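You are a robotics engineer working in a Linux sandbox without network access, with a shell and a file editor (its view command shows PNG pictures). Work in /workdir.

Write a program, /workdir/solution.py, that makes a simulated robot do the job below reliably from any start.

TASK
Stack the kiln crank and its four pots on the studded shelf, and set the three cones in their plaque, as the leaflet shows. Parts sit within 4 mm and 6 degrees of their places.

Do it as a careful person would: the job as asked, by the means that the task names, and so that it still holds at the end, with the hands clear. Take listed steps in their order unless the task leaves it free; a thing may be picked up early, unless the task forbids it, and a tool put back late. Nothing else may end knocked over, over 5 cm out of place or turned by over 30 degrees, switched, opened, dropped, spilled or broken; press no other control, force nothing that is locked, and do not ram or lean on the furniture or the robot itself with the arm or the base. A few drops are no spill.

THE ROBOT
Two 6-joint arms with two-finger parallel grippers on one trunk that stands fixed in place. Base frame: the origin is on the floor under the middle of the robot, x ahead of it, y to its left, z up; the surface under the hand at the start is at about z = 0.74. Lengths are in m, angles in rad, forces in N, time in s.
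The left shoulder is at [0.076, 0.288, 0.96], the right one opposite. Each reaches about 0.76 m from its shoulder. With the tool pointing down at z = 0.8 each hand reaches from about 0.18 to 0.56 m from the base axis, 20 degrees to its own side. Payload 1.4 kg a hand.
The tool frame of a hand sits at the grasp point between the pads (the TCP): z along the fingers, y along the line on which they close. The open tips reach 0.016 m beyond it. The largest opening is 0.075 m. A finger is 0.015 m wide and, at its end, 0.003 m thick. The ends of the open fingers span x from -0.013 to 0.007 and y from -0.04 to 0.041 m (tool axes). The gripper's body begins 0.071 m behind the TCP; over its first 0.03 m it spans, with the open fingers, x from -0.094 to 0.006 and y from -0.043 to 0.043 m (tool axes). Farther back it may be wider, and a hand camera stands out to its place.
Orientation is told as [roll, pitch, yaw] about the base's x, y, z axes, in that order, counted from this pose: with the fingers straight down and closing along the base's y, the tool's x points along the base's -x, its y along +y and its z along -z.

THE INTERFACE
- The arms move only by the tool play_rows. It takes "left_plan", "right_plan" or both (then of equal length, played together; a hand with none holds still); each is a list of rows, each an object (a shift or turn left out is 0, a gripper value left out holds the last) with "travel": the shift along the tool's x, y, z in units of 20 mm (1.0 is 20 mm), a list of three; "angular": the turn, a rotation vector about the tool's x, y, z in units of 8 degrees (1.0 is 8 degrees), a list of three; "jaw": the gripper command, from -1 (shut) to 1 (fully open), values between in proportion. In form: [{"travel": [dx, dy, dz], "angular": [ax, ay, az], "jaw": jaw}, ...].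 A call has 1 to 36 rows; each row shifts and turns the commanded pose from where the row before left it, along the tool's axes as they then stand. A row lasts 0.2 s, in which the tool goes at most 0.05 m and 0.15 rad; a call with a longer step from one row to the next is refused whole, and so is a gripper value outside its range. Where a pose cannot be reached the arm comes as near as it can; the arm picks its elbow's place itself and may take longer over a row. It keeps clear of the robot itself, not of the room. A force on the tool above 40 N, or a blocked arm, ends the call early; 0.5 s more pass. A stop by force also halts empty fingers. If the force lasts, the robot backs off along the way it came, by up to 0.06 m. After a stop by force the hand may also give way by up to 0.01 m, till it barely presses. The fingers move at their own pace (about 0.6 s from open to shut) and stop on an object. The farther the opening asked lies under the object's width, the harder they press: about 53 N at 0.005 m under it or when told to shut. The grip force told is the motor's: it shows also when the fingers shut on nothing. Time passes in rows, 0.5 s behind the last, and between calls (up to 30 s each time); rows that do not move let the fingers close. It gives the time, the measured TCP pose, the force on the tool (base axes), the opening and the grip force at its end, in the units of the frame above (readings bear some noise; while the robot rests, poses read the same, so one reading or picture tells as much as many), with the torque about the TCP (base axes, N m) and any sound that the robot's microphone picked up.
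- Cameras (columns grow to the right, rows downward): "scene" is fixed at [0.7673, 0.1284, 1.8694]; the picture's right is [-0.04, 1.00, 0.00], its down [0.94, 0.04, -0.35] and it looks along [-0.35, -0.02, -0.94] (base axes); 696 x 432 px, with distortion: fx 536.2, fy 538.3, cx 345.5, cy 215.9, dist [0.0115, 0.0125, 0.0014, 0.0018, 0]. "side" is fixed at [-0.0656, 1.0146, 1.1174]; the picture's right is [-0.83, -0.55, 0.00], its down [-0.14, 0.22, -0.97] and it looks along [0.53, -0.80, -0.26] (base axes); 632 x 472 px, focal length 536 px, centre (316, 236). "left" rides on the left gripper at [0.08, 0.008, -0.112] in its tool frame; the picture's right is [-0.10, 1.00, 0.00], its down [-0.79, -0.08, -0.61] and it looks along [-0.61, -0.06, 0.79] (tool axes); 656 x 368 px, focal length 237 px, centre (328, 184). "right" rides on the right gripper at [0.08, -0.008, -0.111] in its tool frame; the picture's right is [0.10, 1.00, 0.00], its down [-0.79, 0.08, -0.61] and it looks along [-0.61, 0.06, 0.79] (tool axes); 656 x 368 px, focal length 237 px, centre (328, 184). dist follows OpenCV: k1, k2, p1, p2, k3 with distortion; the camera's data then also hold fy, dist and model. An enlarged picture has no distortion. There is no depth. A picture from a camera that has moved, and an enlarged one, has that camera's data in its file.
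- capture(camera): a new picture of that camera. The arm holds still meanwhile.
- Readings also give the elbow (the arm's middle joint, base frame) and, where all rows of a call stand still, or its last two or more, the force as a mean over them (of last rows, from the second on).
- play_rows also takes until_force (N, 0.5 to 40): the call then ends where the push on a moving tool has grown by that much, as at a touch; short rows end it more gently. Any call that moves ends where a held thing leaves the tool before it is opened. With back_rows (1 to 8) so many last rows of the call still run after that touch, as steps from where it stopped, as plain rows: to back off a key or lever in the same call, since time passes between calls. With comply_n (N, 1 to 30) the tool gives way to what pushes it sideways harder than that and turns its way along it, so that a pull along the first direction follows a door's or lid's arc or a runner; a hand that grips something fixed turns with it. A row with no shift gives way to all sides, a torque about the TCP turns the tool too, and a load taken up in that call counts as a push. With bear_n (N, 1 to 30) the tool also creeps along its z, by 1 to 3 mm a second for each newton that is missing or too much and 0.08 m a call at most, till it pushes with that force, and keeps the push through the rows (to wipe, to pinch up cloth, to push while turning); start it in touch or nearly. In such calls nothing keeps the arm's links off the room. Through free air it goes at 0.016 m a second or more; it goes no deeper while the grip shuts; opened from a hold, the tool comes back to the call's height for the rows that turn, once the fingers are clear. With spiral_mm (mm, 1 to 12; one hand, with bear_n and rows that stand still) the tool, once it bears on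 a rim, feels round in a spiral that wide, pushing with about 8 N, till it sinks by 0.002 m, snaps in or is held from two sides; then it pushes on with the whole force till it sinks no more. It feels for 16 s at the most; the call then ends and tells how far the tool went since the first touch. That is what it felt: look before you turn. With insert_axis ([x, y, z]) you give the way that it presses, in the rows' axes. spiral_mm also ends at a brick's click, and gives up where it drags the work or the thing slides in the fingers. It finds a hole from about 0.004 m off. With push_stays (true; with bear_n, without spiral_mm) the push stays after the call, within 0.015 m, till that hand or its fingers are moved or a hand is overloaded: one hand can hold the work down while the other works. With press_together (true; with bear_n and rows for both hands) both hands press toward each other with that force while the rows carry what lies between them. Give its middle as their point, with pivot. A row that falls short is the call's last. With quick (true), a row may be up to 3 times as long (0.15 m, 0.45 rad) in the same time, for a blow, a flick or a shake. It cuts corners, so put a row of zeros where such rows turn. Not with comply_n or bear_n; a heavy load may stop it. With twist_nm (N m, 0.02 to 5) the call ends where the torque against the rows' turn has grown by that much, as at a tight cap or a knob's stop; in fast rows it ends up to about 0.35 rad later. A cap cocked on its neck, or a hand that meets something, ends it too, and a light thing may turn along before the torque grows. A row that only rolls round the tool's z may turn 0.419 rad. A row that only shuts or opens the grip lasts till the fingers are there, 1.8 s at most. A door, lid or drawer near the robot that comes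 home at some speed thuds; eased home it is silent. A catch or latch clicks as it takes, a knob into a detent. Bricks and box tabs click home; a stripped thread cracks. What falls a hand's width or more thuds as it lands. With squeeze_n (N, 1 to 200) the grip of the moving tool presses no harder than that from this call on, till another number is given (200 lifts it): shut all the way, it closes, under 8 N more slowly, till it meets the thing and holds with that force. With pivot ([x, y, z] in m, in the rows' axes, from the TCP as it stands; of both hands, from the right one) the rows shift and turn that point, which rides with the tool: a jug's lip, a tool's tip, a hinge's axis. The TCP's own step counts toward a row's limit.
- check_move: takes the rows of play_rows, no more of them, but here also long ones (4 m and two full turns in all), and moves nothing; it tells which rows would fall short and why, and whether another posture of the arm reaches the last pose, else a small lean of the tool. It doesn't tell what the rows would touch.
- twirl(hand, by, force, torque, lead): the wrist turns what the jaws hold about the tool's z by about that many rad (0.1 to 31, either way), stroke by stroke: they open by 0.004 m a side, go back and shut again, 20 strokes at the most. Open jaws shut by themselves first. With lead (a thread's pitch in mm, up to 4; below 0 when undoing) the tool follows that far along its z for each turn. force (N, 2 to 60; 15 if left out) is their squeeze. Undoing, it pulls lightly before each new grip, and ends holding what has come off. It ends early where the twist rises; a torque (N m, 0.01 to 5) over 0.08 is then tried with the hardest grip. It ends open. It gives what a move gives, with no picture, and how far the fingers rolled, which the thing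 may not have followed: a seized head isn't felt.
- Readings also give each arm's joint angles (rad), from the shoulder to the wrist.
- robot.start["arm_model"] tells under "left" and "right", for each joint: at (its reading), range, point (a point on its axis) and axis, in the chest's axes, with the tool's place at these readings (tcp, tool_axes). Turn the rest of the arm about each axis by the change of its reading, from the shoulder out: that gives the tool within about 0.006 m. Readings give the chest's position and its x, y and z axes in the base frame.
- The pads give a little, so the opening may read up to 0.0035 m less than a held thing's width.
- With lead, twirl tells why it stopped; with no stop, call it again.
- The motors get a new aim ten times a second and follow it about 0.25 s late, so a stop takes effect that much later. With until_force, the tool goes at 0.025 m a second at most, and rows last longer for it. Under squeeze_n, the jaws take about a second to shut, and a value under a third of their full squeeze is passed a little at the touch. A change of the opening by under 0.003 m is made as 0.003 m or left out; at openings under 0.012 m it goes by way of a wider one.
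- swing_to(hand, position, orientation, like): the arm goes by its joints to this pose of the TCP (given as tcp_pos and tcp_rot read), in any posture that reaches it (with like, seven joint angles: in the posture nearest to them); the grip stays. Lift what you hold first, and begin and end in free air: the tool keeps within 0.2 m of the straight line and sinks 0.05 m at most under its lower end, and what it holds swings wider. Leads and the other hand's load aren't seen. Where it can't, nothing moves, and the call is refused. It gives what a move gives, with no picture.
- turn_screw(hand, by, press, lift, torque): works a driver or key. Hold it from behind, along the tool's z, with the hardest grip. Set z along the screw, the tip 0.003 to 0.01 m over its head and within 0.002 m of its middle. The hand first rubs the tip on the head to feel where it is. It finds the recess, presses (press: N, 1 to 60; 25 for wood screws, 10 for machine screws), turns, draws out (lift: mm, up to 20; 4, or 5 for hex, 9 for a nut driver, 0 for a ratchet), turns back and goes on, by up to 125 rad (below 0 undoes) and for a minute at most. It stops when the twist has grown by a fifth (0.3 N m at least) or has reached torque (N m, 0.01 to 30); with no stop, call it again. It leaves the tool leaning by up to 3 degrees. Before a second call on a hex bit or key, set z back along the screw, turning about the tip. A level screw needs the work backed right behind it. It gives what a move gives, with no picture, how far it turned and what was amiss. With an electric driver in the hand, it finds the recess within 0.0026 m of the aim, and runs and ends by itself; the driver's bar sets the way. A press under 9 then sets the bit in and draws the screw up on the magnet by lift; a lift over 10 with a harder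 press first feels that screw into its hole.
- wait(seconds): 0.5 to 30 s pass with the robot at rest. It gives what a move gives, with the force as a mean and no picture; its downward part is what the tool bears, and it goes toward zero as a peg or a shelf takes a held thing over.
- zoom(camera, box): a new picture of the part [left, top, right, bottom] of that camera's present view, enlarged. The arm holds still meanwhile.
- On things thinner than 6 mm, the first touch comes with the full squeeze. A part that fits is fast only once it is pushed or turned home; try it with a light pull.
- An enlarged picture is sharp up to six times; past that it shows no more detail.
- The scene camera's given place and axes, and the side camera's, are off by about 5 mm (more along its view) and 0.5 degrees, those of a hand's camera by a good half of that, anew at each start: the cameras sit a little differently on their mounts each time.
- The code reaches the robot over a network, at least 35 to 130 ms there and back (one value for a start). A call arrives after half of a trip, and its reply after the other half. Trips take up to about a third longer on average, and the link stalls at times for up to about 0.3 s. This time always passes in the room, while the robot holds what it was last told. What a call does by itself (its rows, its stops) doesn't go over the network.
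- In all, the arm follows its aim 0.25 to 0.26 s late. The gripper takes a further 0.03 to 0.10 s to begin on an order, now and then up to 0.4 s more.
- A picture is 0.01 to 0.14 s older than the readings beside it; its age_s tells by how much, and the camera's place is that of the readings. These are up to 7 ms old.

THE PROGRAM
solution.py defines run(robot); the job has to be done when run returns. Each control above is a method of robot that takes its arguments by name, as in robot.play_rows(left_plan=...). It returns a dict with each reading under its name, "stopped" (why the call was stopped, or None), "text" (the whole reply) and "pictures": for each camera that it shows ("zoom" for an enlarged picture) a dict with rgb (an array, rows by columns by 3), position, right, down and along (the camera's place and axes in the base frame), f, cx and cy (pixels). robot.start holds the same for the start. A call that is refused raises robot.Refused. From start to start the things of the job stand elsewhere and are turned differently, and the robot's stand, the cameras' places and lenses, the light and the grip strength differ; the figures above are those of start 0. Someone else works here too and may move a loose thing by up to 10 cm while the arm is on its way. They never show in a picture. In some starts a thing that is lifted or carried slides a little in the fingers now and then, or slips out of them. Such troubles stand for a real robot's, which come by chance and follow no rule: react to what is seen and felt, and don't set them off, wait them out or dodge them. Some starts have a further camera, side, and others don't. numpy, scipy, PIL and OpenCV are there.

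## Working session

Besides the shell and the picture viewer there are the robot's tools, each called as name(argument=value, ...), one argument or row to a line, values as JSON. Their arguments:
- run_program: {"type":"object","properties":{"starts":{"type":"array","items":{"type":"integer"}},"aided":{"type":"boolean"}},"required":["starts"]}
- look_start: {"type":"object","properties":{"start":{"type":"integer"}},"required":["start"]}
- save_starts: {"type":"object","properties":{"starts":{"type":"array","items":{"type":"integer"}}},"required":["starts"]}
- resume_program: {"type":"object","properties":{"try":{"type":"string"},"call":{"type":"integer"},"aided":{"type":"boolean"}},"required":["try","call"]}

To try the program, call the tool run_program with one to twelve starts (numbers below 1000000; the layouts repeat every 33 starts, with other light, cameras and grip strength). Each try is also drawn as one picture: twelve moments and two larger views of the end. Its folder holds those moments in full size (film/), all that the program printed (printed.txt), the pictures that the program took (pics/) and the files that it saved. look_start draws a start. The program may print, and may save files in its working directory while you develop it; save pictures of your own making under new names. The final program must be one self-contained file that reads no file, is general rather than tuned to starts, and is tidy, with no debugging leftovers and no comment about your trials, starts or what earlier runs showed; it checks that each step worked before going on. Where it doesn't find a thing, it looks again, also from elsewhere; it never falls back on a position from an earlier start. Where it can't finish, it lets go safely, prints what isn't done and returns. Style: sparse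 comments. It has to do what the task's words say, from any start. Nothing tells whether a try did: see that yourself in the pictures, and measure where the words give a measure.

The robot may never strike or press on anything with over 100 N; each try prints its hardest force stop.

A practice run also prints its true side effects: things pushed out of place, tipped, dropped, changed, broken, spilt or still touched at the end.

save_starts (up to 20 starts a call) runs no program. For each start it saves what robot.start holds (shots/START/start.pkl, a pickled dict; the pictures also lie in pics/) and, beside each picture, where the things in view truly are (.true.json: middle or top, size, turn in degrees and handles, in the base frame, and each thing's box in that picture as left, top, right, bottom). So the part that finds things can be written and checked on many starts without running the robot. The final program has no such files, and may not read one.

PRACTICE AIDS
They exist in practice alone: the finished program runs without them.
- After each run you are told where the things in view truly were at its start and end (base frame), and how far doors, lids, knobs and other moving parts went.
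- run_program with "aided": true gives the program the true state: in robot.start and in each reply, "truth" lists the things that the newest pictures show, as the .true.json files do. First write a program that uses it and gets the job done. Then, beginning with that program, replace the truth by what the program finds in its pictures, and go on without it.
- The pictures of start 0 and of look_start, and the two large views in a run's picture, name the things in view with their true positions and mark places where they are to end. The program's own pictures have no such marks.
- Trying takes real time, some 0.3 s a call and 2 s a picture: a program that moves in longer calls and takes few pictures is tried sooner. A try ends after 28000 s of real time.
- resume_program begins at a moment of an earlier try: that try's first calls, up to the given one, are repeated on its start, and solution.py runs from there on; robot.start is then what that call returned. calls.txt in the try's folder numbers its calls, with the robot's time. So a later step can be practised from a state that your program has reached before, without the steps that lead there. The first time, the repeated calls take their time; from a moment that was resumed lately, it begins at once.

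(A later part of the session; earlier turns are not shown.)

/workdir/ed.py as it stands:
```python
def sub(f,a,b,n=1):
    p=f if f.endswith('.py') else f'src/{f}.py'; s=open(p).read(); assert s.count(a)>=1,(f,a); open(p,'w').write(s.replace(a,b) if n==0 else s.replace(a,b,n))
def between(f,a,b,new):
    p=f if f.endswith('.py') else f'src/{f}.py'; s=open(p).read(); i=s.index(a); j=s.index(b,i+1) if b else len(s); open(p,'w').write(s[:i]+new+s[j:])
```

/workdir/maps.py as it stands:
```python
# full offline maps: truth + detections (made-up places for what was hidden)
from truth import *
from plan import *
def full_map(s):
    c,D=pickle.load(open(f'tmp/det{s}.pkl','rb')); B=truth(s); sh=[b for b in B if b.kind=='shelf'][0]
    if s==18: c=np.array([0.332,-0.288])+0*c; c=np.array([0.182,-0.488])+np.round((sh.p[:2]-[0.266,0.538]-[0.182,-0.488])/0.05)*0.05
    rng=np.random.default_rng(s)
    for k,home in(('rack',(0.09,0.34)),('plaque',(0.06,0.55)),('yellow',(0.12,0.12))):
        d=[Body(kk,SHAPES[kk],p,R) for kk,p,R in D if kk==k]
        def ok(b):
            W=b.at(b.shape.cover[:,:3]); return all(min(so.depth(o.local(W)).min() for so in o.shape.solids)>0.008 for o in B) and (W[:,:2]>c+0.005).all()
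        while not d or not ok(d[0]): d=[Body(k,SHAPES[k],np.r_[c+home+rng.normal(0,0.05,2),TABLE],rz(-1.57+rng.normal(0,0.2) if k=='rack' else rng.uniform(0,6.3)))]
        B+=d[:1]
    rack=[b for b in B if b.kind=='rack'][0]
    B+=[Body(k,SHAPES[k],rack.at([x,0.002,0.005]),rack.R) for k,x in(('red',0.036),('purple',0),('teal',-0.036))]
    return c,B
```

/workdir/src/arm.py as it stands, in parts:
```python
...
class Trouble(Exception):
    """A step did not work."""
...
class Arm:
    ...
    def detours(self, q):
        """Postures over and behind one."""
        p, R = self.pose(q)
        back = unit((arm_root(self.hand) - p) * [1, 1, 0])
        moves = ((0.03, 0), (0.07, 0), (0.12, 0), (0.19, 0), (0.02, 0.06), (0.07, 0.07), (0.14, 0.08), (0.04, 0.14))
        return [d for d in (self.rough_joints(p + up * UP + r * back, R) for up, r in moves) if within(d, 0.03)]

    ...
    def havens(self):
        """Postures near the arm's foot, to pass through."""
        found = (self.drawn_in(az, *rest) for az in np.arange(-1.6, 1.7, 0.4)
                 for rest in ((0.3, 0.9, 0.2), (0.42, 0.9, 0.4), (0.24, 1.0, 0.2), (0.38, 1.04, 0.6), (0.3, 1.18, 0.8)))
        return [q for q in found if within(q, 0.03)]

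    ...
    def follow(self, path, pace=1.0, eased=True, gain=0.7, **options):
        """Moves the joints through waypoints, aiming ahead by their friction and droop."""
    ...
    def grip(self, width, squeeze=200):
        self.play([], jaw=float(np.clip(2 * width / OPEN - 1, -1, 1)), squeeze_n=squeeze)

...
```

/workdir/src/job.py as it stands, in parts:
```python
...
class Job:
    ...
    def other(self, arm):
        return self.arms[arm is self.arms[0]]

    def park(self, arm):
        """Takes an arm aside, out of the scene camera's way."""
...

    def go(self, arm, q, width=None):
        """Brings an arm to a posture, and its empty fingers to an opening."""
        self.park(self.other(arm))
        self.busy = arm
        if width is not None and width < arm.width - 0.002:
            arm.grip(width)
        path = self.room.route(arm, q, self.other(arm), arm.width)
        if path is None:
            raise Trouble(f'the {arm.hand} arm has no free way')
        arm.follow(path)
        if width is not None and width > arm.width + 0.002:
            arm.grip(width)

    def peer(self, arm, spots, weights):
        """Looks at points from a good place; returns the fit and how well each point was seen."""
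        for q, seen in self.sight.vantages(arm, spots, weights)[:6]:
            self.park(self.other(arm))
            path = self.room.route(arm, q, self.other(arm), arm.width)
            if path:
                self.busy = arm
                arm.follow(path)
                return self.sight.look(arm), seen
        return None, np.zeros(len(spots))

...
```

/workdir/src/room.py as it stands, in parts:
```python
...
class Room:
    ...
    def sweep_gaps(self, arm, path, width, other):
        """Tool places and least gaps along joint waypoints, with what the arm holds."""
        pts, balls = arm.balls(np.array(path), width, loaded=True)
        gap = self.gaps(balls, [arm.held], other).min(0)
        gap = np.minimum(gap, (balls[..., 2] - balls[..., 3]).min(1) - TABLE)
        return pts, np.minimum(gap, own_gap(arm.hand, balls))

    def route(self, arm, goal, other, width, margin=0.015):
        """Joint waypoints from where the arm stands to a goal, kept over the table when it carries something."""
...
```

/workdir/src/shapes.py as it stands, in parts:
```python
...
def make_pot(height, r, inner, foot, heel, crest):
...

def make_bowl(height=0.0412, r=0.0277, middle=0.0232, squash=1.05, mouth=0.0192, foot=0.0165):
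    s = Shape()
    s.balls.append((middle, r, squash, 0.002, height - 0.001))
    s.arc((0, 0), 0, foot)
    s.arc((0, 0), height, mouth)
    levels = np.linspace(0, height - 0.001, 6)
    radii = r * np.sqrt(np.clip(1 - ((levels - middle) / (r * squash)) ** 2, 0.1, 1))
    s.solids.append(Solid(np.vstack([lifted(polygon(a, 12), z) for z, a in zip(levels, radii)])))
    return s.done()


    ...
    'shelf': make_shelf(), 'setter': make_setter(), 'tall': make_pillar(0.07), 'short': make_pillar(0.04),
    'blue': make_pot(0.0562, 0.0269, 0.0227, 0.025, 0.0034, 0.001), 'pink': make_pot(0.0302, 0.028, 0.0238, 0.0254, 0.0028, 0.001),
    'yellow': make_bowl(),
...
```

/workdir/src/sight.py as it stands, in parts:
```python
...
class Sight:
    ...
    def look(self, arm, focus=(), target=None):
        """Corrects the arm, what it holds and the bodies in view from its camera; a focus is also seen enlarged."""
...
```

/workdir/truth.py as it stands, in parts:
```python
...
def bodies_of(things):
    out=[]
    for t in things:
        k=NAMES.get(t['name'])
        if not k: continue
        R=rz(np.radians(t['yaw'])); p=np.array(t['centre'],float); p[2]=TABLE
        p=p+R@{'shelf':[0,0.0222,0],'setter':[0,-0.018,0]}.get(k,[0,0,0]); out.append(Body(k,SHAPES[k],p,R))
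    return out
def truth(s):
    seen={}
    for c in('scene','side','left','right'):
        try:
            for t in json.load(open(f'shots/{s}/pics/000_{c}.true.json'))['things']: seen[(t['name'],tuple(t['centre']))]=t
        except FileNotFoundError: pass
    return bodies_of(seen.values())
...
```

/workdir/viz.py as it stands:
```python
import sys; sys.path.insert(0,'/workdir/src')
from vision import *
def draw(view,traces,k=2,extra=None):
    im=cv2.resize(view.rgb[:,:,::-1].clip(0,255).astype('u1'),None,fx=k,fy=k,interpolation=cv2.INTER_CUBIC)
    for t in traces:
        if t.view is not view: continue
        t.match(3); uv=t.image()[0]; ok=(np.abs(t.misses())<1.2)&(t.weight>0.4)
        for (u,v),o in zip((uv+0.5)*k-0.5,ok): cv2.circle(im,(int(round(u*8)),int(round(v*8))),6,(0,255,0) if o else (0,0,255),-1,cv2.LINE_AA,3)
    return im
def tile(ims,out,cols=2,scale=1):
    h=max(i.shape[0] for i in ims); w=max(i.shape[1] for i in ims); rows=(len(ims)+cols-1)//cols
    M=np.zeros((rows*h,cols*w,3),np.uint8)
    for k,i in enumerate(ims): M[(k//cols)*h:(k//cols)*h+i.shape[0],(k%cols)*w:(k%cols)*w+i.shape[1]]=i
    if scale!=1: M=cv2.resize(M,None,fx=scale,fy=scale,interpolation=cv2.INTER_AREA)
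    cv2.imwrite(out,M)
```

```bash
cd /workdir && cat dev.py sm.sh ed.py calls.py pics.py
```

```text
# dev harness: logs calls (for replay) and traces the job's steps
import sys,pickle,time,traceback,os,glob; sys.path.insert(0,'/workdir/src'); sys.path.insert(0,'/workdir')
import job as J, sight as S, arm as A, find as F_, vision as V
from job import *
from truth import bodies_of
np.set_printoptions(precision=1,suppress=True,linewidth=200)
ARMS=[]; KEEP=None; OUT=None; ROBOT=None; VIZ=None; T0=time.time()
def say(*a): print('[%d]'%ROBOT.n,*a,file=OUT,flush=True)
class Tap:
    def __init__(s,robot):
        s.r=robot; s.start=robot.start; s.Refused=robot.Refused; s.n=0; s.f=open('log.pkl','wb'); s.dump('start',{},robot.start); s.truth=robot.start.get('truth'); s.last=robot.start
    def dump(s,n,kw,r):
        r=dict(r); r['pictures']={c:{**p,'rgb':cv2.imencode('.png',np.ascontiguousarray(p['rgb']),[cv2.IMWRITE_PNG_COMPRESSION,1])[1]} for c,p in r.get('pictures',{}).items()}
        pickle.dump((n,kw,r),s.f); s.f.flush()
    def __getattr__(s,n):
        def call(**kw):
            s.n+=1; r=getattr(s.r,n)(**kw); s.dump(n,kw,r); s.note(n,r); return r
        return call
    def note(s,n,r):
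        s.truth=r.get('truth') or s.truth
        if 'time' in r:
            odd=[k+':'+str(r[k]) for k in r if k not in s.start and k not in('truth',) and 'allow a turn' not in k and 'mean force' not in k]
            if odd or r['stopped']: say('REPLY',r['stopped'],odd)
def read_log(path,want=None):
    with open(path,'rb') as f:
        for i in range(10**6):
            try: n,kw,r=pickle.load(f)
            except EOFError: return
            for p in r['pictures'].values() if want is None or i in want or i==0 else (): p['rgb']=cv2.imdecode(p['rgb'],cv2.IMREAD_UNCHANGED)
            yield n,kw,r
class End(BaseException): pass
class Replay(Tap):
    Refused=RuntimeError
    def __init__(s,path,stop=10**9,first=0): s.it=read_log(path,range(max(first-60,0),10**6)); s.start=next(s.it)[2]; s.n=0; s.truth=s.start.get('truth'); s.stop=stop
    def __getattr__(s,n):
        def call(**kw):
            kind=lambda n,kw:n if n!='play_rows' else 'grip' if 'squeeze_n' in kw else 'move'
            x=s.__dict__.pop('ahead',None) or next(s.it,None); want=kind(n,kw)
            if x and kind(*x[:2])!='move' and want=='move' and s.__dict__.get('spare',0)<8: s.ahead=x; s.spare=s.__dict__.get('spare',0)+1; return s.lastmove
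            s.spare=0; s.n+=1
            while x and kind(*x[:2])=='move' and want!='move':
                for a in ARMS: a.read(x[2]); a.carry()
                s.lastmove=x[2]; x=next(s.it,None); s.n+=1
            if x and x[0]=='play_rows': s.lastmove=x[2]
            if x is None or x[0]!=n or s.n>s.stop: say('END of replay',n,x and x[0]); raise End()
            s.note(n,x[2]); return x[2]
        return call
def wrap_method(cls,name,after=None,before=None):
    f=getattr(cls,name)
    def g(self,*a,**k):
        if before: before(self,*a,**k)
        t=time.time(); r=f(self,*a,**k)
        if after: after(self,r,time.time()-t,*a,**k)
        return r
    setattr(cls,name,g)
mm=lambda v:np.asarray(v)*1000
def on_look(s,fit,t,arm,focus=None,target=None):
    if fit is None: return say('  look FAILED',arm.hand)
    m=''
    for b in (target,arm.held):
        if b is not None: m+=' %s %s %.2f/%d'%(b.kind,mm(fit.twist(b)),*fit.support([b]))
    say('  look',arm.hand[0],mm(fit.twist(fit.eye)),'%.2f/%d'%fit.support(),m,'SUSPECT '+str([(b.kind,'%.2f/%d'%fit.support([b])) for b in s.suspects]) if s.suspects else '','%.0fs'%t)
    if KEEP is not None: KEEP[ROBOT.n]=([(v,Eye(v.eye.p,v.eye.R)) for v in fit.views],[b.copy() for b in fit.blockers],arm.tool(),arm.held and fit.bodies.index(arm.held),arm.width)
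    if VIZ and VIZ[0]<=ROBOT.n<=VIZ[1]:
        from viz import draw,tile
        tile([draw(v,fit.traces,1.5) for v in fit.views],'/workdir/tmp/v%d.png'%ROBOT.n,2)
def versus(room):
    T=bodies_of([t for t in ROBOT.truth or []]); P=[]
    for t in T:
        c=[b for b in room.all(t.kind) if np.linalg.norm((b.p-t.p)[:2])<0.03]
        if c: P.append((t,min(c,key=lambda b:np.linalg.norm((b.p-t.p)[:2]))))
    if len(P)<3: return ''
    a=np.array([t.p[:2] for t,b in P]); b=np.array([b.p[:2] for t,b in P]); a0=a-a.mean(0); b0=b-b.mean(0)
    th=math.atan2((b0[:,0]*a0[:,1]-b0[:,1]*a0[:,0]).sum(),(a0*b0).sum()); r=b0@rz(th)[:2,:2].T-a0
    return 'vs truth %d/%d shift %s turn %.1f rms %.1f max %.1f'%(len(P),len(T),mm(b.mean(0)-a.mean(0)),math.degrees(th),1000*np.sqrt((r**2).sum(1).mean()),1000*np.linalg.norm(r,axis=1).max())
def on_pick(s,m):
    g=m.take.grasp; R=g.poses[1][1]
    say('PICK',m.body.kind,m.take.arm.hand,mm(m.body.p),'->',mm(m.goal.p),'tilt %d pt %s cost %.1f+%.1f'%(round(math.degrees(math.acos(-R[2,2]))),mm(g.point),m.take.cost,m.give.cost))
def install():
    wrap_method(Sight,'look',on_look)
    wrap_method(Sight,'survey',lambda s,r,t:say('survey %.0fs'%t,mm(s.room.corner),s.missing(),versus(s.room)))
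    wrap_method(Sight,'lose',lambda s,r,t,b:say('LOST',b.kind,mm(b.p)))
    wrap_method(Sight,'admit',lambda s,r,t,b:hasattr(s,'surveyed') and say('FOUND',b.kind,mm(b.p),'lean %d'%math.degrees(b.lean)))
    wrap_method(Sight,'find_mount',lambda s,r,t,a:(setattr(s,'surveyed',1),say('mount',r,mm(a.x[PART['mount']]))))
    wrap_method(Job,'begin',lambda s,r,t:say('begun %.0fs'%t,s.sight.missing(),versus(s.room)))
    wrap_method(Job,'pick',None,on_pick); wrap_method(Job,'review',None,snap)
    wrap_method(Job,'place',lambda s,r,t,g,seat:say('PLACED',s.move.body.kind,mm(s.move.body.p-s.move.goal.p),'vs shelf',mm(s.room.one('shelf').local(s.move.body.p)),'yaw %.1f'%math.degrees(wrap(s.move.body.yaw-s.room.one('shelf').yaw,PERIODS.get(s.move.body.kind,1e-9))),'t=%.0f'%(time.time()-T0)))
    def leap(s,b,*a,f=Fit.leap):
        p,R=b.p.copy(),b.R.copy(); s0=s.support([b])[0]; r=f(s,b,*a)
        if r: say('  LEAP',b.kind,mm(b.p-p),np.degrees(log(b.R@R.T)),'%.2f->%.2f/%d'%(s0,*s.support([b])))
        return r
    Fit.leap=leap
    wrap_method(Arm,'settle',lambda s,r,t,*a,**k:say('  settle',mm(r),'in',ROBOT.n-s.n0),lambda s,*a,**k:setattr(s,'n0',ROBOT.n))
    wrap_method(Arm,'grip',lambda s,r,t,w,*a:w==0 and say('  grip',round(s.width*1000,1),s.squeeze),lambda s,w,*a:w>0 and s.held is not None and say('  release at',mm(s.held.p),'force',s.force))
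    wrap_method(Arm,'shift',lambda s,r,t,p,R,**k:say('    shift miss',mm(p-s.tool()[0]),mm(log(R@s.tool()[1].T)),'droop',mm(s.droop),'F',s.force))
    f=Trouble.__init__
    Trouble.__init__=lambda s,*a:(say('TROUBLE',*a),f(s,*a))[1]
class P(pickle.Pickler):
    def persistent_id(s,o):
        if isinstance(o,Tap): return 'robot'
        if isinstance(o,Shape):
            for k,v in SHAPES.items():
                if v is o: return k
class U(pickle.Unpickler):
    def persistent_load(s,k): return ROBOT if k=='robot' else SHAPES[k]
SNAPDIR='.'
def snap(job):
    ARMS[:]=job.arms
    os.makedirs(SNAPDIR+'/snap',exist_ok=True)
    with open(SNAPDIR+'/snap/%04d.pkl'%ROBOT.n,'wb') as f: P(f).dump(job)
def run_dir(run): return glob.glob('/workdir/runs/%s*'%run)[0]
def load_snap(run,n):
    """the last snapshot at or before call n"""
    fs=[f for f in sorted(glob.glob(run_dir(run)+'/snap/*.pkl')) if int(f[-8:-4])<=n]
    if not fs: return None,0
    job=U(open(fs[-1],'rb')).load()
    for a in job.arms: a.__dict__.setdefault('gripped',a.load)
    return job,int(fs[-1][-8:-4])
def resumed(job):
    def run(robot):
        def make(r): J.Job=Job; job.begin=lambda:job.__dict__.pop('begin'); return job
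        J.Job=make
        J.run(robot)
    return run
def main(robot,body=None,resume=None):
    global OUT,ROBOT,T0
    OUT=open('out.txt','w'); ROBOT=Tap(robot); T0=time.time()
    if not getattr(J,'installed',0): install(); J.installed=1
    if resume:
        job,n=load_snap(*resume); assert n==resume[1],n; body=resumed(job); open('base.txt','w').write('%s %d'%resume)
    try: (body or J.run)(ROBOT)
    except Exception: say(traceback.format_exc()); print(traceback.format_exc()[-300:])
    say('took %.0fs'%(time.time()-T0))
def replay(run,first=0,last=10**9,viz=False,save=False):
    global OUT,VIZ,ROBOT,SNAPDIR
    OUT=sys.stdout; VIZ=(first,last) if viz else None; d=run_dir(run); SNAPDIR=d if save else '/tmp'
    ROBOT=Replay(d+'/log.pkl',last,first)
    if not getattr(J,'installed',0): install(); J.installed=1
    job,n=load_snap(run,first) if first or os.path.exists(d+'/base.txt') else (None,0)
    while ROBOT.n<n: ROBOT.n+=1; next(ROBOT.it)
    try: (resumed(job) if job else J.run)(ROBOT)
    except (End,Trouble): pass
    return job
if __name__=='__main__':
    a=sys.argv[1:]; flags=[x for x in a if x[0]=='-']; a=[x for x in a if x[0]!='-']
    import dev; dev.replay(a[0],*map(int,a[1:]),viz='-v' in flags,save='-s' in flags)
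#!/bin/bash
# sm.sh RUN [from to]: summary of a run's log
awk -v a=${2:-0} -v b=${3:-99999} '{n=substr($1,2,length($1)-2)+0; if(n>=a&&n<=b) print}' /workdir/runs/$1/out.txt | grep -E "${4:-PICK|PLACED|TROUBLE|LOST|FOUND|LEAP|REPLY|FAILED|SUSPECT|took|begun|survey|Error}" | sed 's/droop \[[^]]*\]//; s/  */ /g; s/\[ /[/g' | cut -c1-170
def sub(f,a,b,n=1):
    p=f if f.endswith('.py') else f'src/{f}.py'; s=open(p).read(); assert s.count(a)>=1,(f,a); open(p,'w').write(s.replace(a,b) if n==0 else s.replace(a,b,n))
def between(f,a,b,new):
    p=f if f.endswith('.py') else f'src/{f}.py'; s=open(p).read(); i=s.index(a); j=s.index(b,i+1) if b else len(s); open(p,'w').write(s[:i]+new+s[j:])
import sys,glob,numpy as np; from dev import read_log
run,a,b=sys.argv[1],int(sys.argv[2]),int(sys.argv[3])
for i,(n,kw,r) in enumerate(read_log(glob.glob('runs/%s*/log.pkl'%run)[0],())):
    if i>b: break
    if i>=a and n=='play_rows':
        h='left' if 'left_plan' in kw else 'right'; P=kw[h+'_plan']
        print(i,h,len(P),P[0].get('jaw',''),{k:v for k,v in kw.items() if 'plan' not in k},'t',r['time'],r[h+'_tcp_pos'],'w',r[h+'_width'],r[h+'_finger_force'],r[h+'_force'],r['stopped'] or '')
    elif i>=a: print(i,n,kw)
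# pics.py RUN out cols scale n1 n2 ...: montage of the logged pictures of these calls
import sys,glob; from dev import read_log; import cv2,numpy as np
from viz import tile
run,out,cols,scale=sys.argv[1:5]; want=list(map(int,sys.argv[5:])); ims={}
for i,(n,kw,r) in enumerate(read_log(glob.glob('runs/%s*/log.pkl'%run)[0],want)):
    if i in want and n!='start':
        for p in r['pictures'].values():
            im=np.ascontiguousarray(p['rgb'][:,:,2::-1]); cv2.putText(im,str(i),(4,18),0,0.6,(0,255,255),2); ims[i]=im
    if i>=max(want): break
tile([ims[i] for i in want if i in ims],out,int(cols),float(scale))
```

```bash
cd /workdir && mkdir -p bak/ctx6 && cp src/*.py bak/ctx6/ && python - <<'E'
from ed import *
sub('shapes',"'blue': make_pot(0.0562, 0.0269, 0.0227, 0.025, 0.0034, 0.001), 'pink': make_pot(0.0302, 0.028, 0.0238, 0.0254, 0.0028, 0.001),","'blue': make_pot(0.0561, 0.027, 0.0228, 0.0255, 0.0033, 0.0015), 'pink': make_pot(0.0301, 0.0281, 0.024, 0.0255, 0.0024, 0.0015),")
sub('shapes',"height=0.0412, r=0.0277, middle=0.0232, squash=1.05, mouth=0.0192, foot=0.0165","height=0.0418, r=0.0279, middle=0.0234, squash=1.044, mouth=0.0204, foot=0.0163")
E
cat prior.py; (python prior.py 1.2 0.6 blue,pink,green,tall,yellow 015_start1 015_start2 015_start3 015_start6 > tmp/prior1.txt 2>&1 &) ; ./sm.sh 015_start6 | sed -n '30,110p'
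```

```text
import dev,io,contextlib,sys,re
from dev import *
from truth import NAMES
S.PLAY[:2]=float(sys.argv[1])/1000,float(sys.argv[2])/1000
kinds=sys.argv[3].split(','); rows=[]
for run in sys.argv[4:]:
    L=[r.get('truth') for n,kw,r in read_log(dev.run_dir(run)+'/log.pkl',())]
    cur=None; segs=[]
    for l in open(dev.run_dir(run)+'/out.txt'):
        m=re.match(r'\[(\d+)\] PICK (\w+) (\w+) .*-> \[(.*?)\] tilt (\d+)',l)
        if m: cur=m.groups(); looks=[]
        m=re.match(r'\[(\d+)\]   look',l)
        if m and cur: looks.append(int(m[1]))
        if 'release at' in l and cur[1] in kinds and len(looks)>4 and float(cur[3].split()[2])>741: segs.append((cur,looks[2],looks[4]))
    for cur,a,b in segs:
        with contextlib.redirect_stdout(io.StringIO()): job=dev.replay(run,a,b)
        arm=job.busy; B=arm.held
        if B is None: continue
        def err(c):
            p=c.at(c.shape.height/2*UP); T=[np.array(t['centre'])+rz(np.radians(t['yaw']))@{'shelf':[0,0.0222,0],'setter':[0,-0.018,0]}.get(c.kind,[0,0,0])-p for t in L[b] if NAMES.get(t['name'])==c.kind]
            e=min(T,key=np.linalg.norm,default=None); return e if e is not None and np.linalg.norm(e)<0.015 else None
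        sh=job.room.one('shelf'); E=[err(c) for c in job.room.bodies if c is not B and np.linalg.norm((c.p-sh.p)[:2])<0.09]; off=np.mean([e for e in E if e is not None],0)*[1,1,0]
        o=unit((B.p-arm.eye().p)*[1,1,0]); M=np.c_[o,np.cross(UP,o),UP]
        if err(B) is not None: rows.append((B.kind,*mm((err(B)-off)@M),*mm((B.p-arm.tool()[0]-arm.tool()[1]@arm.gripped[0])@M)))
for k in kinds:
    A=np.array([r[1:] for r in rows if r[0]==k])
    if len(A): print(sys.argv[1:3],k,len(A),'err out,side,up / twist',A.mean(0),A.std(0))
[469] PLACED short [-0.1 -0.7 0. ] vs shelf [1.4 71.6 150. ] yaw -0.0 t=1139
[469] PICK short right [488.7 -391.1 740. ] -> [518.6 68. 890. ] tilt 46 pt [0. 0. 26.] cost 0.0+0.1
[500] PLACED short [0.8 0.9 0. ] vs shelf [-60.3 -35.1 150. ] yaw 0.0 t=1211
[500] PICK setter left [615.1 492.1 740. ] -> [580.2 107.7 930. ] tilt 46 pt [0. 44. 6.] cost 0.1+0.0
[535] PLACED setter [-0.8 -0.2 0. ] vs shelf [1.5 0. 190. ] yaw -0.1 t=1289
[535] PICK yellow left [464.6 -220.5 740. ] -> [578.6 107.5 942. ] tilt 50 pt [0. 0. 23.5] cost 0.5+0.2
[566] PLACED yellow [2.3 -1.3 0. ] vs shelf [3. -1.4 202. ] yaw -0.0 t=1353
[566] PICK plaque left [385.1 49.8 740. ] -> [583.3 5. 756. ] tilt 50 pt [-14. 0. 9.] cost 0.6+8.6
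[581] TROUBLE the left arm has no free way
[583] TROUBLE the left arm has no free way
[585] TROUBLE the left arm has no free way
[601] PLACED plaque [-176.5 124.9 -16. ] vs shelf [-169.6 29.2 0. ] yaw -106.3 t=1495
[601] PICK plaque right [406.8 129.9 740. ] -> [407. 156. 740.] tilt 35 pt [0. 0. 9.] cost 2.2+0.1
[635] PLACED plaque [0.5 0.5 0. ] vs shelf [-167.5 57.3 0. ] yaw -106.4 t=1589
[635] PICK plaque left [407.5 156.5 740. ] -> [582.1 4.5 756. ] tilt 46 pt [0. 0. 9.] cost 4.2+5.6
[653] TROUBLE the left arm has no free way
[655] TROUBLE the left arm has no free way
[657] TROUBLE the left arm has no free way
[673] PLACED plaque [-175. 151.4 -16. ] vs shelf [-168.1 54.7 0. ] yaw -106.5 t=1758
[673] PICK plaque left [407.1 155.9 740. ] -> [582.3 6.5 756. ] tilt 46 pt [14. 0. 9.] cost 5.4+8.8
[686] TROUBLE the left arm has no free way
[688] TROUBLE the left arm has no free way
[690] TROUBLE the left arm has no free way
[705] PLACED plaque [-177. 150. -16.] vs shelf [-169.8 55.8 0. ] yaw -105.9 t=1887
[705] PICK plaque right [405.3 156.5 740. ] -> [407. 156. 740.] tilt 35 pt [0. 0. 9.] cost 2.9+0.1
[737] PLACED plaque [-1. -1.7 0. ] vs shelf [-169.1 55.3 0. ] yaw -105.6 t=1951
[737] PICK plaque right [406. 154.3 740. ] -> [407. 118.5 740. ] tilt 35 pt [0. 0. 9.] cost 2.9+0.1
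[764] PLACED plaque [-0.7 -1.1 0. ] vs shelf [-170.3 17.4 0. ] yaw -105.9 t=1999
[764] PICK plaque right [406.3 117.4 740. ] -> [407. 118.5 740. ] tilt 28 pt [0. 0. 9.] cost 2.9+0.1
[791] PLACED plaque [-0.7 -1.6 0. ] vs shelf [-170.5 16.6 0. ] yaw -106.2 t=2052
[791] PICK plaque right [406.3 116.9 740. ] -> [407. 156. 740.] tilt 35 pt [0. 0. 9.] cost 2.9+0.1
[821] PLACED plaque [-0.6 -0.7 0. ] vs shelf [-168.8 55.3 0. ] yaw -106.2 t=2106
[821] PICK plaque left [406.4 155.3 740. ] -> [581.1 4.1 756. ] tilt 50 pt [14. 0. 9.] cost 5.5+6.1
[831] LEAP plaque [-0. 0. 0.] [0. 0. 180.] 0.66->0.72/137
[832] TROUBLE the plaque has shifted
[834] PICK plaque right [406.1 153.9 740. ] -> [407. 243.5 740. ] tilt 50 pt [0. 0. 9.] cost 2.9+0.1
[840] LEAP plaque [0.4 1.4 0. ] [-0. -0. -179.9] 0.61->0.77/138
[841] TROUBLE the plaque has shifted
[843] took 2173s
```

```bash
cd /workdir && cat plantest.py; python - <<'E'
import sys; sys.path.insert(0,'src')
from truth import *
import numpy as np, math
for s in range(33):
    B=bodies_of(truth(s))
    sh=[b for b in B if b.kind=='shelf']
    print(s, [ (np.round(b.p[:2],3).tolist(), round(math.degrees(b.yaw))) for b in sh], end=' | ' if s%3<2 else '\n')
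E
ls tmp/det*.pkl | wc -l; ls runs/015_start6 runs/015_start6/snap | head -40 | tr '\n' ' '
```

```text
from maps import *
import time
def seats(room):
    sh=room.one('shelf'); z=0.016; out=[]
    for pot,pil in(('blue','tall'),('pink','short'),('green','short')):
        out.append((pot,sh.at([0,0,z]),0.03))
        for st in sorted(STUDS,key=lambda s:-np.linalg.norm(sh.at(s)-arm_root('left'))): out.append((pil,sh.at(st+z*UP),0.035))
        z+=0.07 if pil=='tall' else 0.04; out.append(('setter',sh.at([0,0,z]),0.032)); z+=0.012
    out.append(('yellow',sh.at([0,0,z]),0.03)); out.append(('plaque',sh.at([0,-0.1025,0.016]),0.03))
    for k,x in(('red',-1),('teal',0),('purple',1)): out.append((k,sh.at([x*0.028,-0.1005,0.021]),0.035))
    return [(Body(k,SHAPES[k],p,sh.R),r) for k,p,r in out]
for s in map(int,sys.argv[1:]):
    class Rb: start=start(s)
    arms=[Arm(Rb,'left'),Arm(Rb,'right')]; c,B=full_map(s); room=Room(c); room.bodies=B; done=[]; msg=''; t=time.time(); n=0
    for goal,rise in seats(room):
        for i in range(3):
            m=plan_move(room,arms,[b for b in room.all(goal.kind) if b not in done],goal,[])
            if m is None:
                pickle.dump((s,goal.p,goal.R,[(b.kind,b.p,b.R,b in done) for b in B]),open('tmp/fail.pkl','wb'))
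                b=[b for b in room.all(goal.kind) if b not in done][0]; msg+=' **%s(g%d)'%(goal.kind,sum(len(stances(room,a,goal,GRASPS[goal.kind],rise,[],True)) for a in arms)); b.p,b.R=goal.p,goal.R; done.append(b); break
            n+=1; m.body.p,m.body.R=m.goal.p,m.goal.R; g=m.take.grasp
            if m.cost>4 and goal.kind!="plaque": msg+=' %s%s%s%d%s:%.0f+%.0f'%(goal.kind[:2],'' if m.goal is goal else '>',m.take.arm.hand[0].upper(),round(math.degrees(math.acos(-g.poses[1][1][2,2]))),'p'*(g.width==0.0108),m.take.cost,m.give.cost)
            if m.goal is goal: done.append(m.body); break
        else: msg+=' LOOP'+goal.kind
    print(s,n,'%.0fs'%(time.time()-t),msg,flush=True)
33
runs/015_start6: calls.txt film film.png log.pkl out.txt pics printed.txt snap solution.py  runs/015_start6/snap: 0028.pkl 0040.pkl 0053.pkl 0066.pkl 0096.pkl 0112.pkl 0126.pkl 0142.pkl 0156.pkl 0171.pkl 0189.pkl 0205.pkl 0232.pkl 0248.pkl 0261.pkl 0275.pkl 0289.pkl 0302.pkl 0316.pkl 0329.pkl 0343.pkl 0359.pkl 0375.pkl 0394.pkl 0408.pkl 0426.pkl 0440.pkl 0453.pkl Traceback (most recent call last):
  File "<stdin>", line 5, in <module>
  File "/workdir/truth.py", line 8, in bodies_of
    k=NAMES.get(t['name'])
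                ~^^^^^^^^
TypeError: 'Body' object is not subscriptable
```

View /workdir/shots/6/pics/000_scene.png

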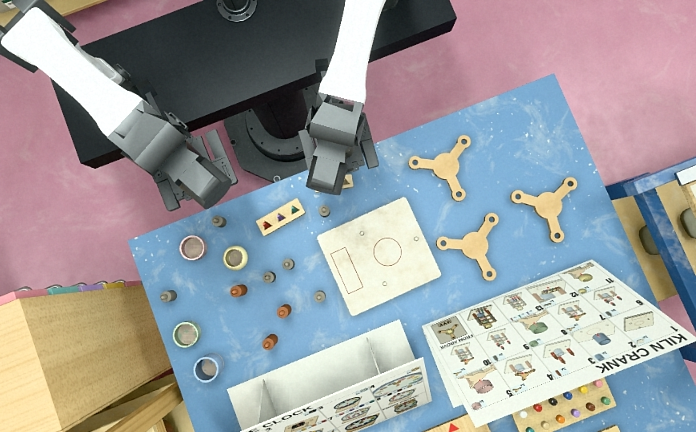

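```bash
cd /workdir && cat maps.py | head -30; python - <<'E'
import sys; sys.path.insert(0,'src')
from maps import *
for s in range(33):
    c,B=full_map(s)
    g=lambda k:[b for b in B if b.kind==k][0]
    f=lambda b:'(%d %d %d)'%(b.p[0]*1000,b.p[1]*1000,math.degrees(b.yaw))
    print(s,'sh',f(g('shelf')),'pl',f(g('plaque')),'rack',f(g('rack')), end=' | ' if s%2<1 else '\n')
E
```

```text
# full offline maps: truth + detections (made-up places for what was hidden)
from truth import *
from plan import *
def full_map(s):
    c,D=pickle.load(open(f'tmp/det{s}.pkl','rb')); B=truth(s); sh=[b for b in B if b.kind=='shelf'][0]
    if s==18: c=np.array([0.332,-0.288])+0*c; c=np.array([0.182,-0.488])+np.round((sh.p[:2]-[0.266,0.538]-[0.182,-0.488])/0.05)*0.05
    rng=np.random.default_rng(s)
    for k,home in(('rack',(0.09,0.34)),('plaque',(0.06,0.55)),('yellow',(0.12,0.12))):
        d=[Body(kk,SHAPES[kk],p,R) for kk,p,R in D if kk==k]
        def ok(b):
            W=b.at(b.shape.cover[:,:3]); return all(min(so.depth(o.local(W)).min() for so in o.shape.solids)>0.008 for o in B) and (W[:,:2]>c+0.005).all()
        while not d or not ok(d[0]): d=[Body(k,SHAPES[k],np.r_[c+home+rng.normal(0,0.05,2),TABLE],rz(-1.57+rng.normal(0,0.2) if k=='rack' else rng.uniform(0,6.3)))]
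        B+=d[:1]
    rack=[b for b in B if b.kind=='rack'][0]
    B+=[Body(k,SHAPES[k],rack.at([x,0.002,0.005]),rack.R) for k,x in(('red',0.036),('purple',0),('teal',-0.036))]
    return c,B
0 sh (559 137 -92) pl (337 202 -173) rack (308 -79 -89) | 1 sh (509 87 -93) pl (323 124 90) rack (295 -66 -85)
2 sh (605 52 -86) pl (399 95 -121) rack (445 -188 -107) | 3 sh (542 107 -93) pl (312 139 93) rack (407 -70 -88)
4 sh (547 200 -90) pl (374 302 88) rack (350 118 -85) | 5 sh (454 208 -85) pl (238 246 114) rack (265 -26 -88)
6 sh (576 112 3) pl (385 162 119) rack (412 -87 -81) | 7 sh (462 115 -91) pl (208 65 98) rack (260 -159 -86)
8 sh (497 150 -90) pl (396 -20 -126) rack (325 -40 -89) | 9 sh (583 257 -89) pl (443 62 -96) rack (381 64 -108)
10 sh (564 104 -90) pl (369 139 -46) rack (399 -104 -86) | 11 sh (569 203 -89) pl (359 217 -20) rack (339 39 -96)
12 sh (531 147 -89) pl (338 171 -121) rack (371 6 -81) | 13 sh (644 35 -93) pl (458 97 -86) rack (469 -152 -92)
14 sh (549 206 -88) pl (343 237 168) rack (415 -14 -93) | 15 sh (548 111 -90) pl (371 38 75) rack (380 -89 -94)
16 sh (561 160 -86) pl (354 177 120) rack (387 -50 -85) | 17 sh (497 50 -90) pl (273 21 -94) rack (395 -197 -96)
18 sh (615 256 -91) pl (417 248 -17) rack (400 -4 -82) | 19 sh (582 128 179) pl (408 85 125) rack (419 -33 -84)
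20 sh (506 169 -95) pl (324 225 -92) rack (353 -20 -120) | 21 sh (599 143 -86) pl (393 103 30) rack (421 -40 -94)
22 sh (465 89 -87) pl (279 165 -96) rack (283 -98 -76) | 23 sh (550 164 -89) pl (373 152 -79) rack (412 -20 -68)
24 sh (482 135 -88) pl (281 153 138) rack (324 -40 -90) | 25 sh (475 162 -89) pl (287 221 86) rack (339 -48 -96)
26 sh (453 197 -100) pl (244 197 -159) rack (275 9 -90) | 27 sh (496 59 -94) pl (282 120 105) rack (355 -185 -96)
28 sh (612 151 -90) pl (368 211 -64) rack (466 -34 -83) | 29 sh (502 209 -89) pl (283 215 7) rack (357 18 -92)
30 sh (562 157 -88) pl (366 167 172) rack (373 -37 -96) | 31 sh (499 159 -92) pl (305 150 103) rack (368 -39 -74)
32 sh (608 100 -91) pl (420 134 -94) rack (416 -48 -91) | 
```

```bash
cd /workdir && python - <<'E'
from ed import *
between('job','    def go(self, arm, q, width=None):','    def peer(','''    def travel(self, arm, q):
        """Moves an arm to a posture if there is a free way."""
        self.park(self.other(arm))
        path = self.room.route(arm, q, self.other(arm), arm.width)
        if path:
            self.busy = arm
            arm.follow(path)
        return bool(path)

    def narrow(self, arm, width):
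        """Brings the empty fingers closer together, where nothing stands between them."""
        wide = arm.width
        for q in [arm.q] + arm.detours(arm.q) + arm.havens():
            clear = self.room.sweep_gaps(arm, [q] * 5, np.linspace(width, wide, 5), None)[1].min() > 0.005
            if clear and (q is arm.q or self.travel(arm, q)):
                arm.grip(width)
                if arm.width < width + 0.004:
                    return
                arm.grip(wide)
                break
        raise Trouble(f'the {arm.hand} fingers are not free')

    def go(self, arm, q, width=None):
        """Brings an arm to a posture, and its empty fingers to an opening."""
        self.park(self.other(arm))
        self.busy = arm
        if width is not None and width < arm.width - 0.002:
            self.narrow(arm, width)
        if not self.travel(arm, q):
            raise Trouble(f'the {arm.hand} arm has no free way')
        if width is not None and width > arm.width + 0.002:
            arm.grip(width)

''')
sub('job','''            self.park(self.other(arm))
            path = self.room.route(arm, q, self.other(arm), arm.width)
            if path:
                self.busy = arm
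                arm.follow(path)
                return self.sight.look(arm), seen
''','''            if self.travel(arm, q):
                return self.sight.look(arm), seen
''')
E
cat tmp/prior1.txt; ./sm.sh 015_start1 700 845 "." | cut -c1-150 | head -90
```

```text
[700] shift miss [-1.8 -2.1 -1. ] [-7.1 3.4 -1.9] F [-0.3 -0.9 -0.1]
[701] shift miss [1.6 -0.1 0.3] [-3.3 -2.5 -1.2] F [2.3 0.7 -0.4]
[701] settle [1.6 -0.1 0.3] in 1
[702] shift miss [-0.1 -1.1 -0.8] [-5.9 -0.5 -1.1] F [-2.6 -1. 1. ]
[704] look r [-0.3 -0.2 -0.1 -1.5 -0.7 -0.4] 0.72/983 teal [-0.5 -0.3 0. 0. 0. -1.5] 0.85/183 8s
[705] shift miss [-1.4 -0.3 0.8] [1.3 2.6 0.8] F [-2.4 -1.4 1. ]
[706] shift miss [0.8 -0. 0.3] [4.4 0.2 1.4] F [0.3 2.1 -0.5]
[706] settle [0.8 -0. 0.3] in 2
[707] grip 7.8 34.2
[708] shift miss [-0.3 -1.8 -0.8] [-3.6 -3. -6.2] F [1.9 1.2 -1.2]
[710] look r [-0.4 -0.2 0.2 -0.6 0.2 0.9] 0.90/1124 teal [1.4 -0.7 1.4 -17.4 -30.5 -6.6] 0.91/127 9s
[713] look r [-0.6 -0.6 -0.1 0. -0.8 0.3] 0.80/2133 teal [1.5 0.1 1.3 0.4 -35.5 -5.2] 0.93/109 5s
[714] shift miss [-0.6 -0.4 1.4] [2.3 2.3 1.5] F [-3.3 -4.4 -0.1]
[716] look r [0.2 -0.9 -0.2 0.5 0.2 -0.4] 0.82/1955 teal [1.6 0. 1.2 -0.9 -39.8 -0.3] 0.93/117 4s
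[717] shift miss [0.5 0.3 1.8] [-1.5 -0.7 -1.7] F [1. 0.4 0.9]
[718] shift miss [-1.6 -0.4 -2.6] [2.9 5.7 -0.4] F [-0.8 -0.3 -1.1]
[719] shift miss [0.4 0.2 0.2] [3.1 -3.4 -1.1] F [1.3 2.3 -0.2]
[719] settle [0.5 0.4 0.2] in 3
[720] shift miss [0.6 0.5 -3.5] [-0.1 0. -0.2] F [1.5 1. 2.6]
[721] shift miss [2.4 0.5 3.9] [4.8 -5.3 -1.3] F [-5. -4.4 0.1]
[723] look r [-0.3 0.6 0.4 0.5 -0.1 0.2] 0.72/1944 teal [1.4 0.1 1.2 -0.4 -32.7 -6.6] 0.95/119 5s
[724] shift miss [0.2 -1.1 -1.4] [-8.2 -0.1 1.5] F [1.5 2. -0.9]
[725] shift miss [-0.7 -0.9 -2.9] [-0.9 1.9 1.6] F [0.9 0.4 0.1]
[726] shift miss [-0.1 -0.5 -0.4] [-0.1 0.3 1.4] F [2.3 3.2 0.2]
[726] settle [-0.2 -0.5 -0.4] in 3
[727] shift miss [0.6 -0.3 -4.7] [-3.5 -0.9 2.4] F [-1.7 -1.8 1.6]
[728] shift miss [-1.3 0.6 -0.5] [-2.5 -3.4 1.8] F [4. 3.1 -0.3]
[730] look r [0.2 -0.9 -0.7 -0.5 0.5 -0.2] 0.83/1957 teal [1.3 0.1 1.2 -0.1 -32.6 -2.3] 0.92/116 5s
[731] shift miss [1.1 1.5 2.2] [7.6 -3.4 -4.3] F [-0.8 -1.8 -0.6]
[732] shift miss [-1. -1.4 -0.4] [-2. 4.2 2.2] F [-3.5 -2.8 -0.8]
[733] shift miss [1.1 1.4 2.2] [3.2 0.8 -3.2] F [0.5 1.4 -0.5]
[734] shift miss [0.3 -0.2 -1.5] [-3.7 -0.7 -2.8] F [-0.6 -0.6 -0.2]
[735] shift miss [-0.6 -1.3 -1.5] [-7.1 2.7 2.2] F [0.3 0. 1.3]
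[736] shift miss [0.1 0. 0.2] [0.3 0.2 2.7] F [0.3 0.8 -0.2]
[736] settle [0. 0. 0.2] in 6
[737] shift miss [0.3 0.3 -3.9] [-0.1 0.7 3.3] F [0.2 1.3 3.1]
[738] shift miss [2.4 0.6 4.6] [9.7 -8.7 -0.1] F [1.7 1.1 -1.1]
[740] look r [-0.4 0.2 -0.1 0.5 0.2 0.2] 0.80/1865 teal [1.2 0.1 1.2 0.1 -26.7 -7.3] 0.95/118 5s
[741] shift miss [-0.1 0.1 0.3] [-0.1 3. -1.9] F [1.5 1.6 -1. ]
[741] settle [-0.2 0.1 0.3] in 1
[742] shift miss [0.1 -0.1 -2.2] [-2.5 2.9 -2.3] F [-3.7 -3.9 -0.8]
[743] shift miss [0.2 -0.4 -1.9] [-2.4 4.3 -1.8] F [0.5 1.9 -0.4]
[745] look r [-0.2 0. 0. -0.4 -0. 0.2] 0.80/1984 teal [1.1 0.1 1.2 0.6 -26.6 -7.1] 0.92/119 6s
[746] shift miss [-0.8 0.2 -0.8] [-0.8 2.2 -0.4] F [-5. -4.3 0.1]
[747] shift miss [-0.6 0.1 1. ] [1.5 0.4 -0.9] F [0.3 0.3 0.4]
[747] settle [-0.6 0.2 1. ] in 2
[748] shift miss [-0.1 0.3 -4.4] [-0.7 1.5 0.7] F [1.8 1.5 3.3]
[749] shift miss [0.2 -0.7 -0.2] [-2.1 -0.6 0.1] F [-0.8 -0.8 -0.3]
[751] look r [0.1 -0.4 -0.2 0.4 -0.2 -0. ] 0.78/2011 teal [1. 0.1 1.2 0.6 -24.2 -6.9] 0.93/111 6s
[752] shift miss [-0.1 -0.2 0.6] [-1.5 -4. 1.4] F [-0.3 -0.6 0.7]
[752] settle [0.1 -0.3 0.6] in 1
[753] shift miss [-0.2 0.2 -4.4] [-1.1 -0.7 1.4] F [0.8 2.7 3.2]
[753] TROUBLE the teal does not go home
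[755] shift miss [-0.4 -1.4 -0.7] [0.3 4. -2.1] F [-4.7 -5.2 -2. ]
[758] look r [-0.2 0.6 0.3 0.7 -0.3 0.7] 0.80/2149 teal [1. 0.2 1.2 1.4 -22.8 -7.2] 0.95/106 5s
[759] shift miss [-0.3 0.7 0.1] [1.1 -1.7 1.7] F [-0.6 -1. -0.1]
[761] look r [-0.1 -0.2 -0.1 -0.1 -0. -0. ] 0.80/1973 teal [1. 0.1 1.2 0.6 -23.3 -5.6] 0.93/117 5s
[762] shift miss [-0.3 1. -0.9] [2.1 -1. 0.7] F [0.2 -0.2 1.1]
[763] shift miss [-0.2 0.8 -0.8] [3.1 -2.9 2.8] F [-2.3 -0.6 -0.5]
[764] shift miss [-0.4 -0.2 0.4] [-2.1 -0.7 -2.1] F [-4.2 -2.9 0. ]
[764] settle [-0.4 -0.3 0.4] in 3
[765] shift miss [-0. 0. 0.5] [4.5 -1.5 -3.1] F [0.4 -0.1 0.1]
[766] shift miss [-0.8 -0.6 -0.5] [0.9 1.2 -1.2] F [1.9 2. 3.2]
[767] shift miss [-0.7 -0.5 -2.1] [-2.9 3.3 -1.4] F [0.7 1.1 1.7]
[767] release at [411.5 90.5 761.2] force [0.7 1.1 1.7]
[769] shift miss [-1.1 -1.6 -1.3] [-0.2 1.6 -1.6] F [5. 3.6 -0.8]
[771] look r [0.3 -0.7 -0.7 0.6 0.4 -0.3] 0.77/2185 teal [-0.5 -0. 0. 0. 0. -13.9] 0.35/198 11s
[771] PLACED teal [1.2 0. 0. ] vs shelf [0.8 -99. 21.1] yaw -0.5 t=2131
[771] PICK purple right [377.3 -134.7 745.1] -> [409.7 61.9 761.1] tilt 46 pt [0. -1.5 42. ] cost 0.7+1.0
[775] look r [-0. 0.4 0.4 0.4 0.8 2.2] 0.90/2393 purple [0.5 0.1 0. 0. 0. -6. ] 0.92/242 12s
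[776] shift miss [1.7 -0.1 0.6] [6. -2.2 0.1] F [-0.6 0.2 -0.3]
[776] settle [1.7 -0.1 0.6] in 0
[777] shift miss [1.2 1.5 0.2] [-3. -2.5 2.2] F [0.2 1. 0.9]
[779] look r [0.1 -0. -0. 0.7 0.9 1.3] 0.86/2371 purple [-0.2 0.6 0. 0. 0. -0.8] 0.95/245 15s
[780] shift miss [-1.2 -0.1 0.4] [-6.8 -1.4 1.9] F [-0.8 -0.7 1.1]
[781] shift miss [-0.2 0.2 0.4] [-0.5 1.4 2.4] F [-0.1 0.5 -0.1]
[781] settle [-0.2 0.2 0.4] in 2
[782] grip 7.8 39.0
[783] shift miss [0.8 -1.6 -1.4] [1.2 -1.6 -2.9] F [-0.2 -0.6 -2.3]
[785] look r [0.2 0.3 -0.4 -1. -0.2 0.5] 0.87/1921 purple [0.2 0.4 0. 13.6 -2. 2.8] 0.99/181 9s
[788] look r [-0.5 0.1 -0.6 1.1 1. 0.2] 0.75/2794 purple [0. 0.4 0. 11.3 4.1 -0.4] 0.98/145 6s
[789] shift miss [-0.4 0.6 1.3] [5.4 -0.8 -0.4] F [-0.1 0.1 -0.3]
[791] look r [-0. -0.5 0.1 1.5 -0.3 -0.5] 0.76/2801 purple [-0.2 0.3 0.2 11.6 6.8 1.4] 0.98/160 5s
[792] shift miss [0.3 0.1 2.4] [3.6 -3. -3.6] F [0.1 0.1 1.2]
[793] shift miss [0. 0.3 0.5] [3.2 -0.2 -4.2] F [0.7 1.3 -0.7]
[793] settle [0. 0.4 0.5] in 2
[794] shift miss [-0.3 0.4 -0.2] [-2.7 1.5 1.9] F [0.2 -0.1 0.5]
[795] shift miss [-0.6 0.2 0.2] [-1.9 2.4 3.5] F [-0.4 -2.7 1.6]
[796] shift miss [-1.4 -0.8 -2.3] [-3. 7.5 -3.6] F [0.8 1.9 0.3]
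[796] release at [410.4 63.8 761.4] force [0.8 1.9 0.3]
```

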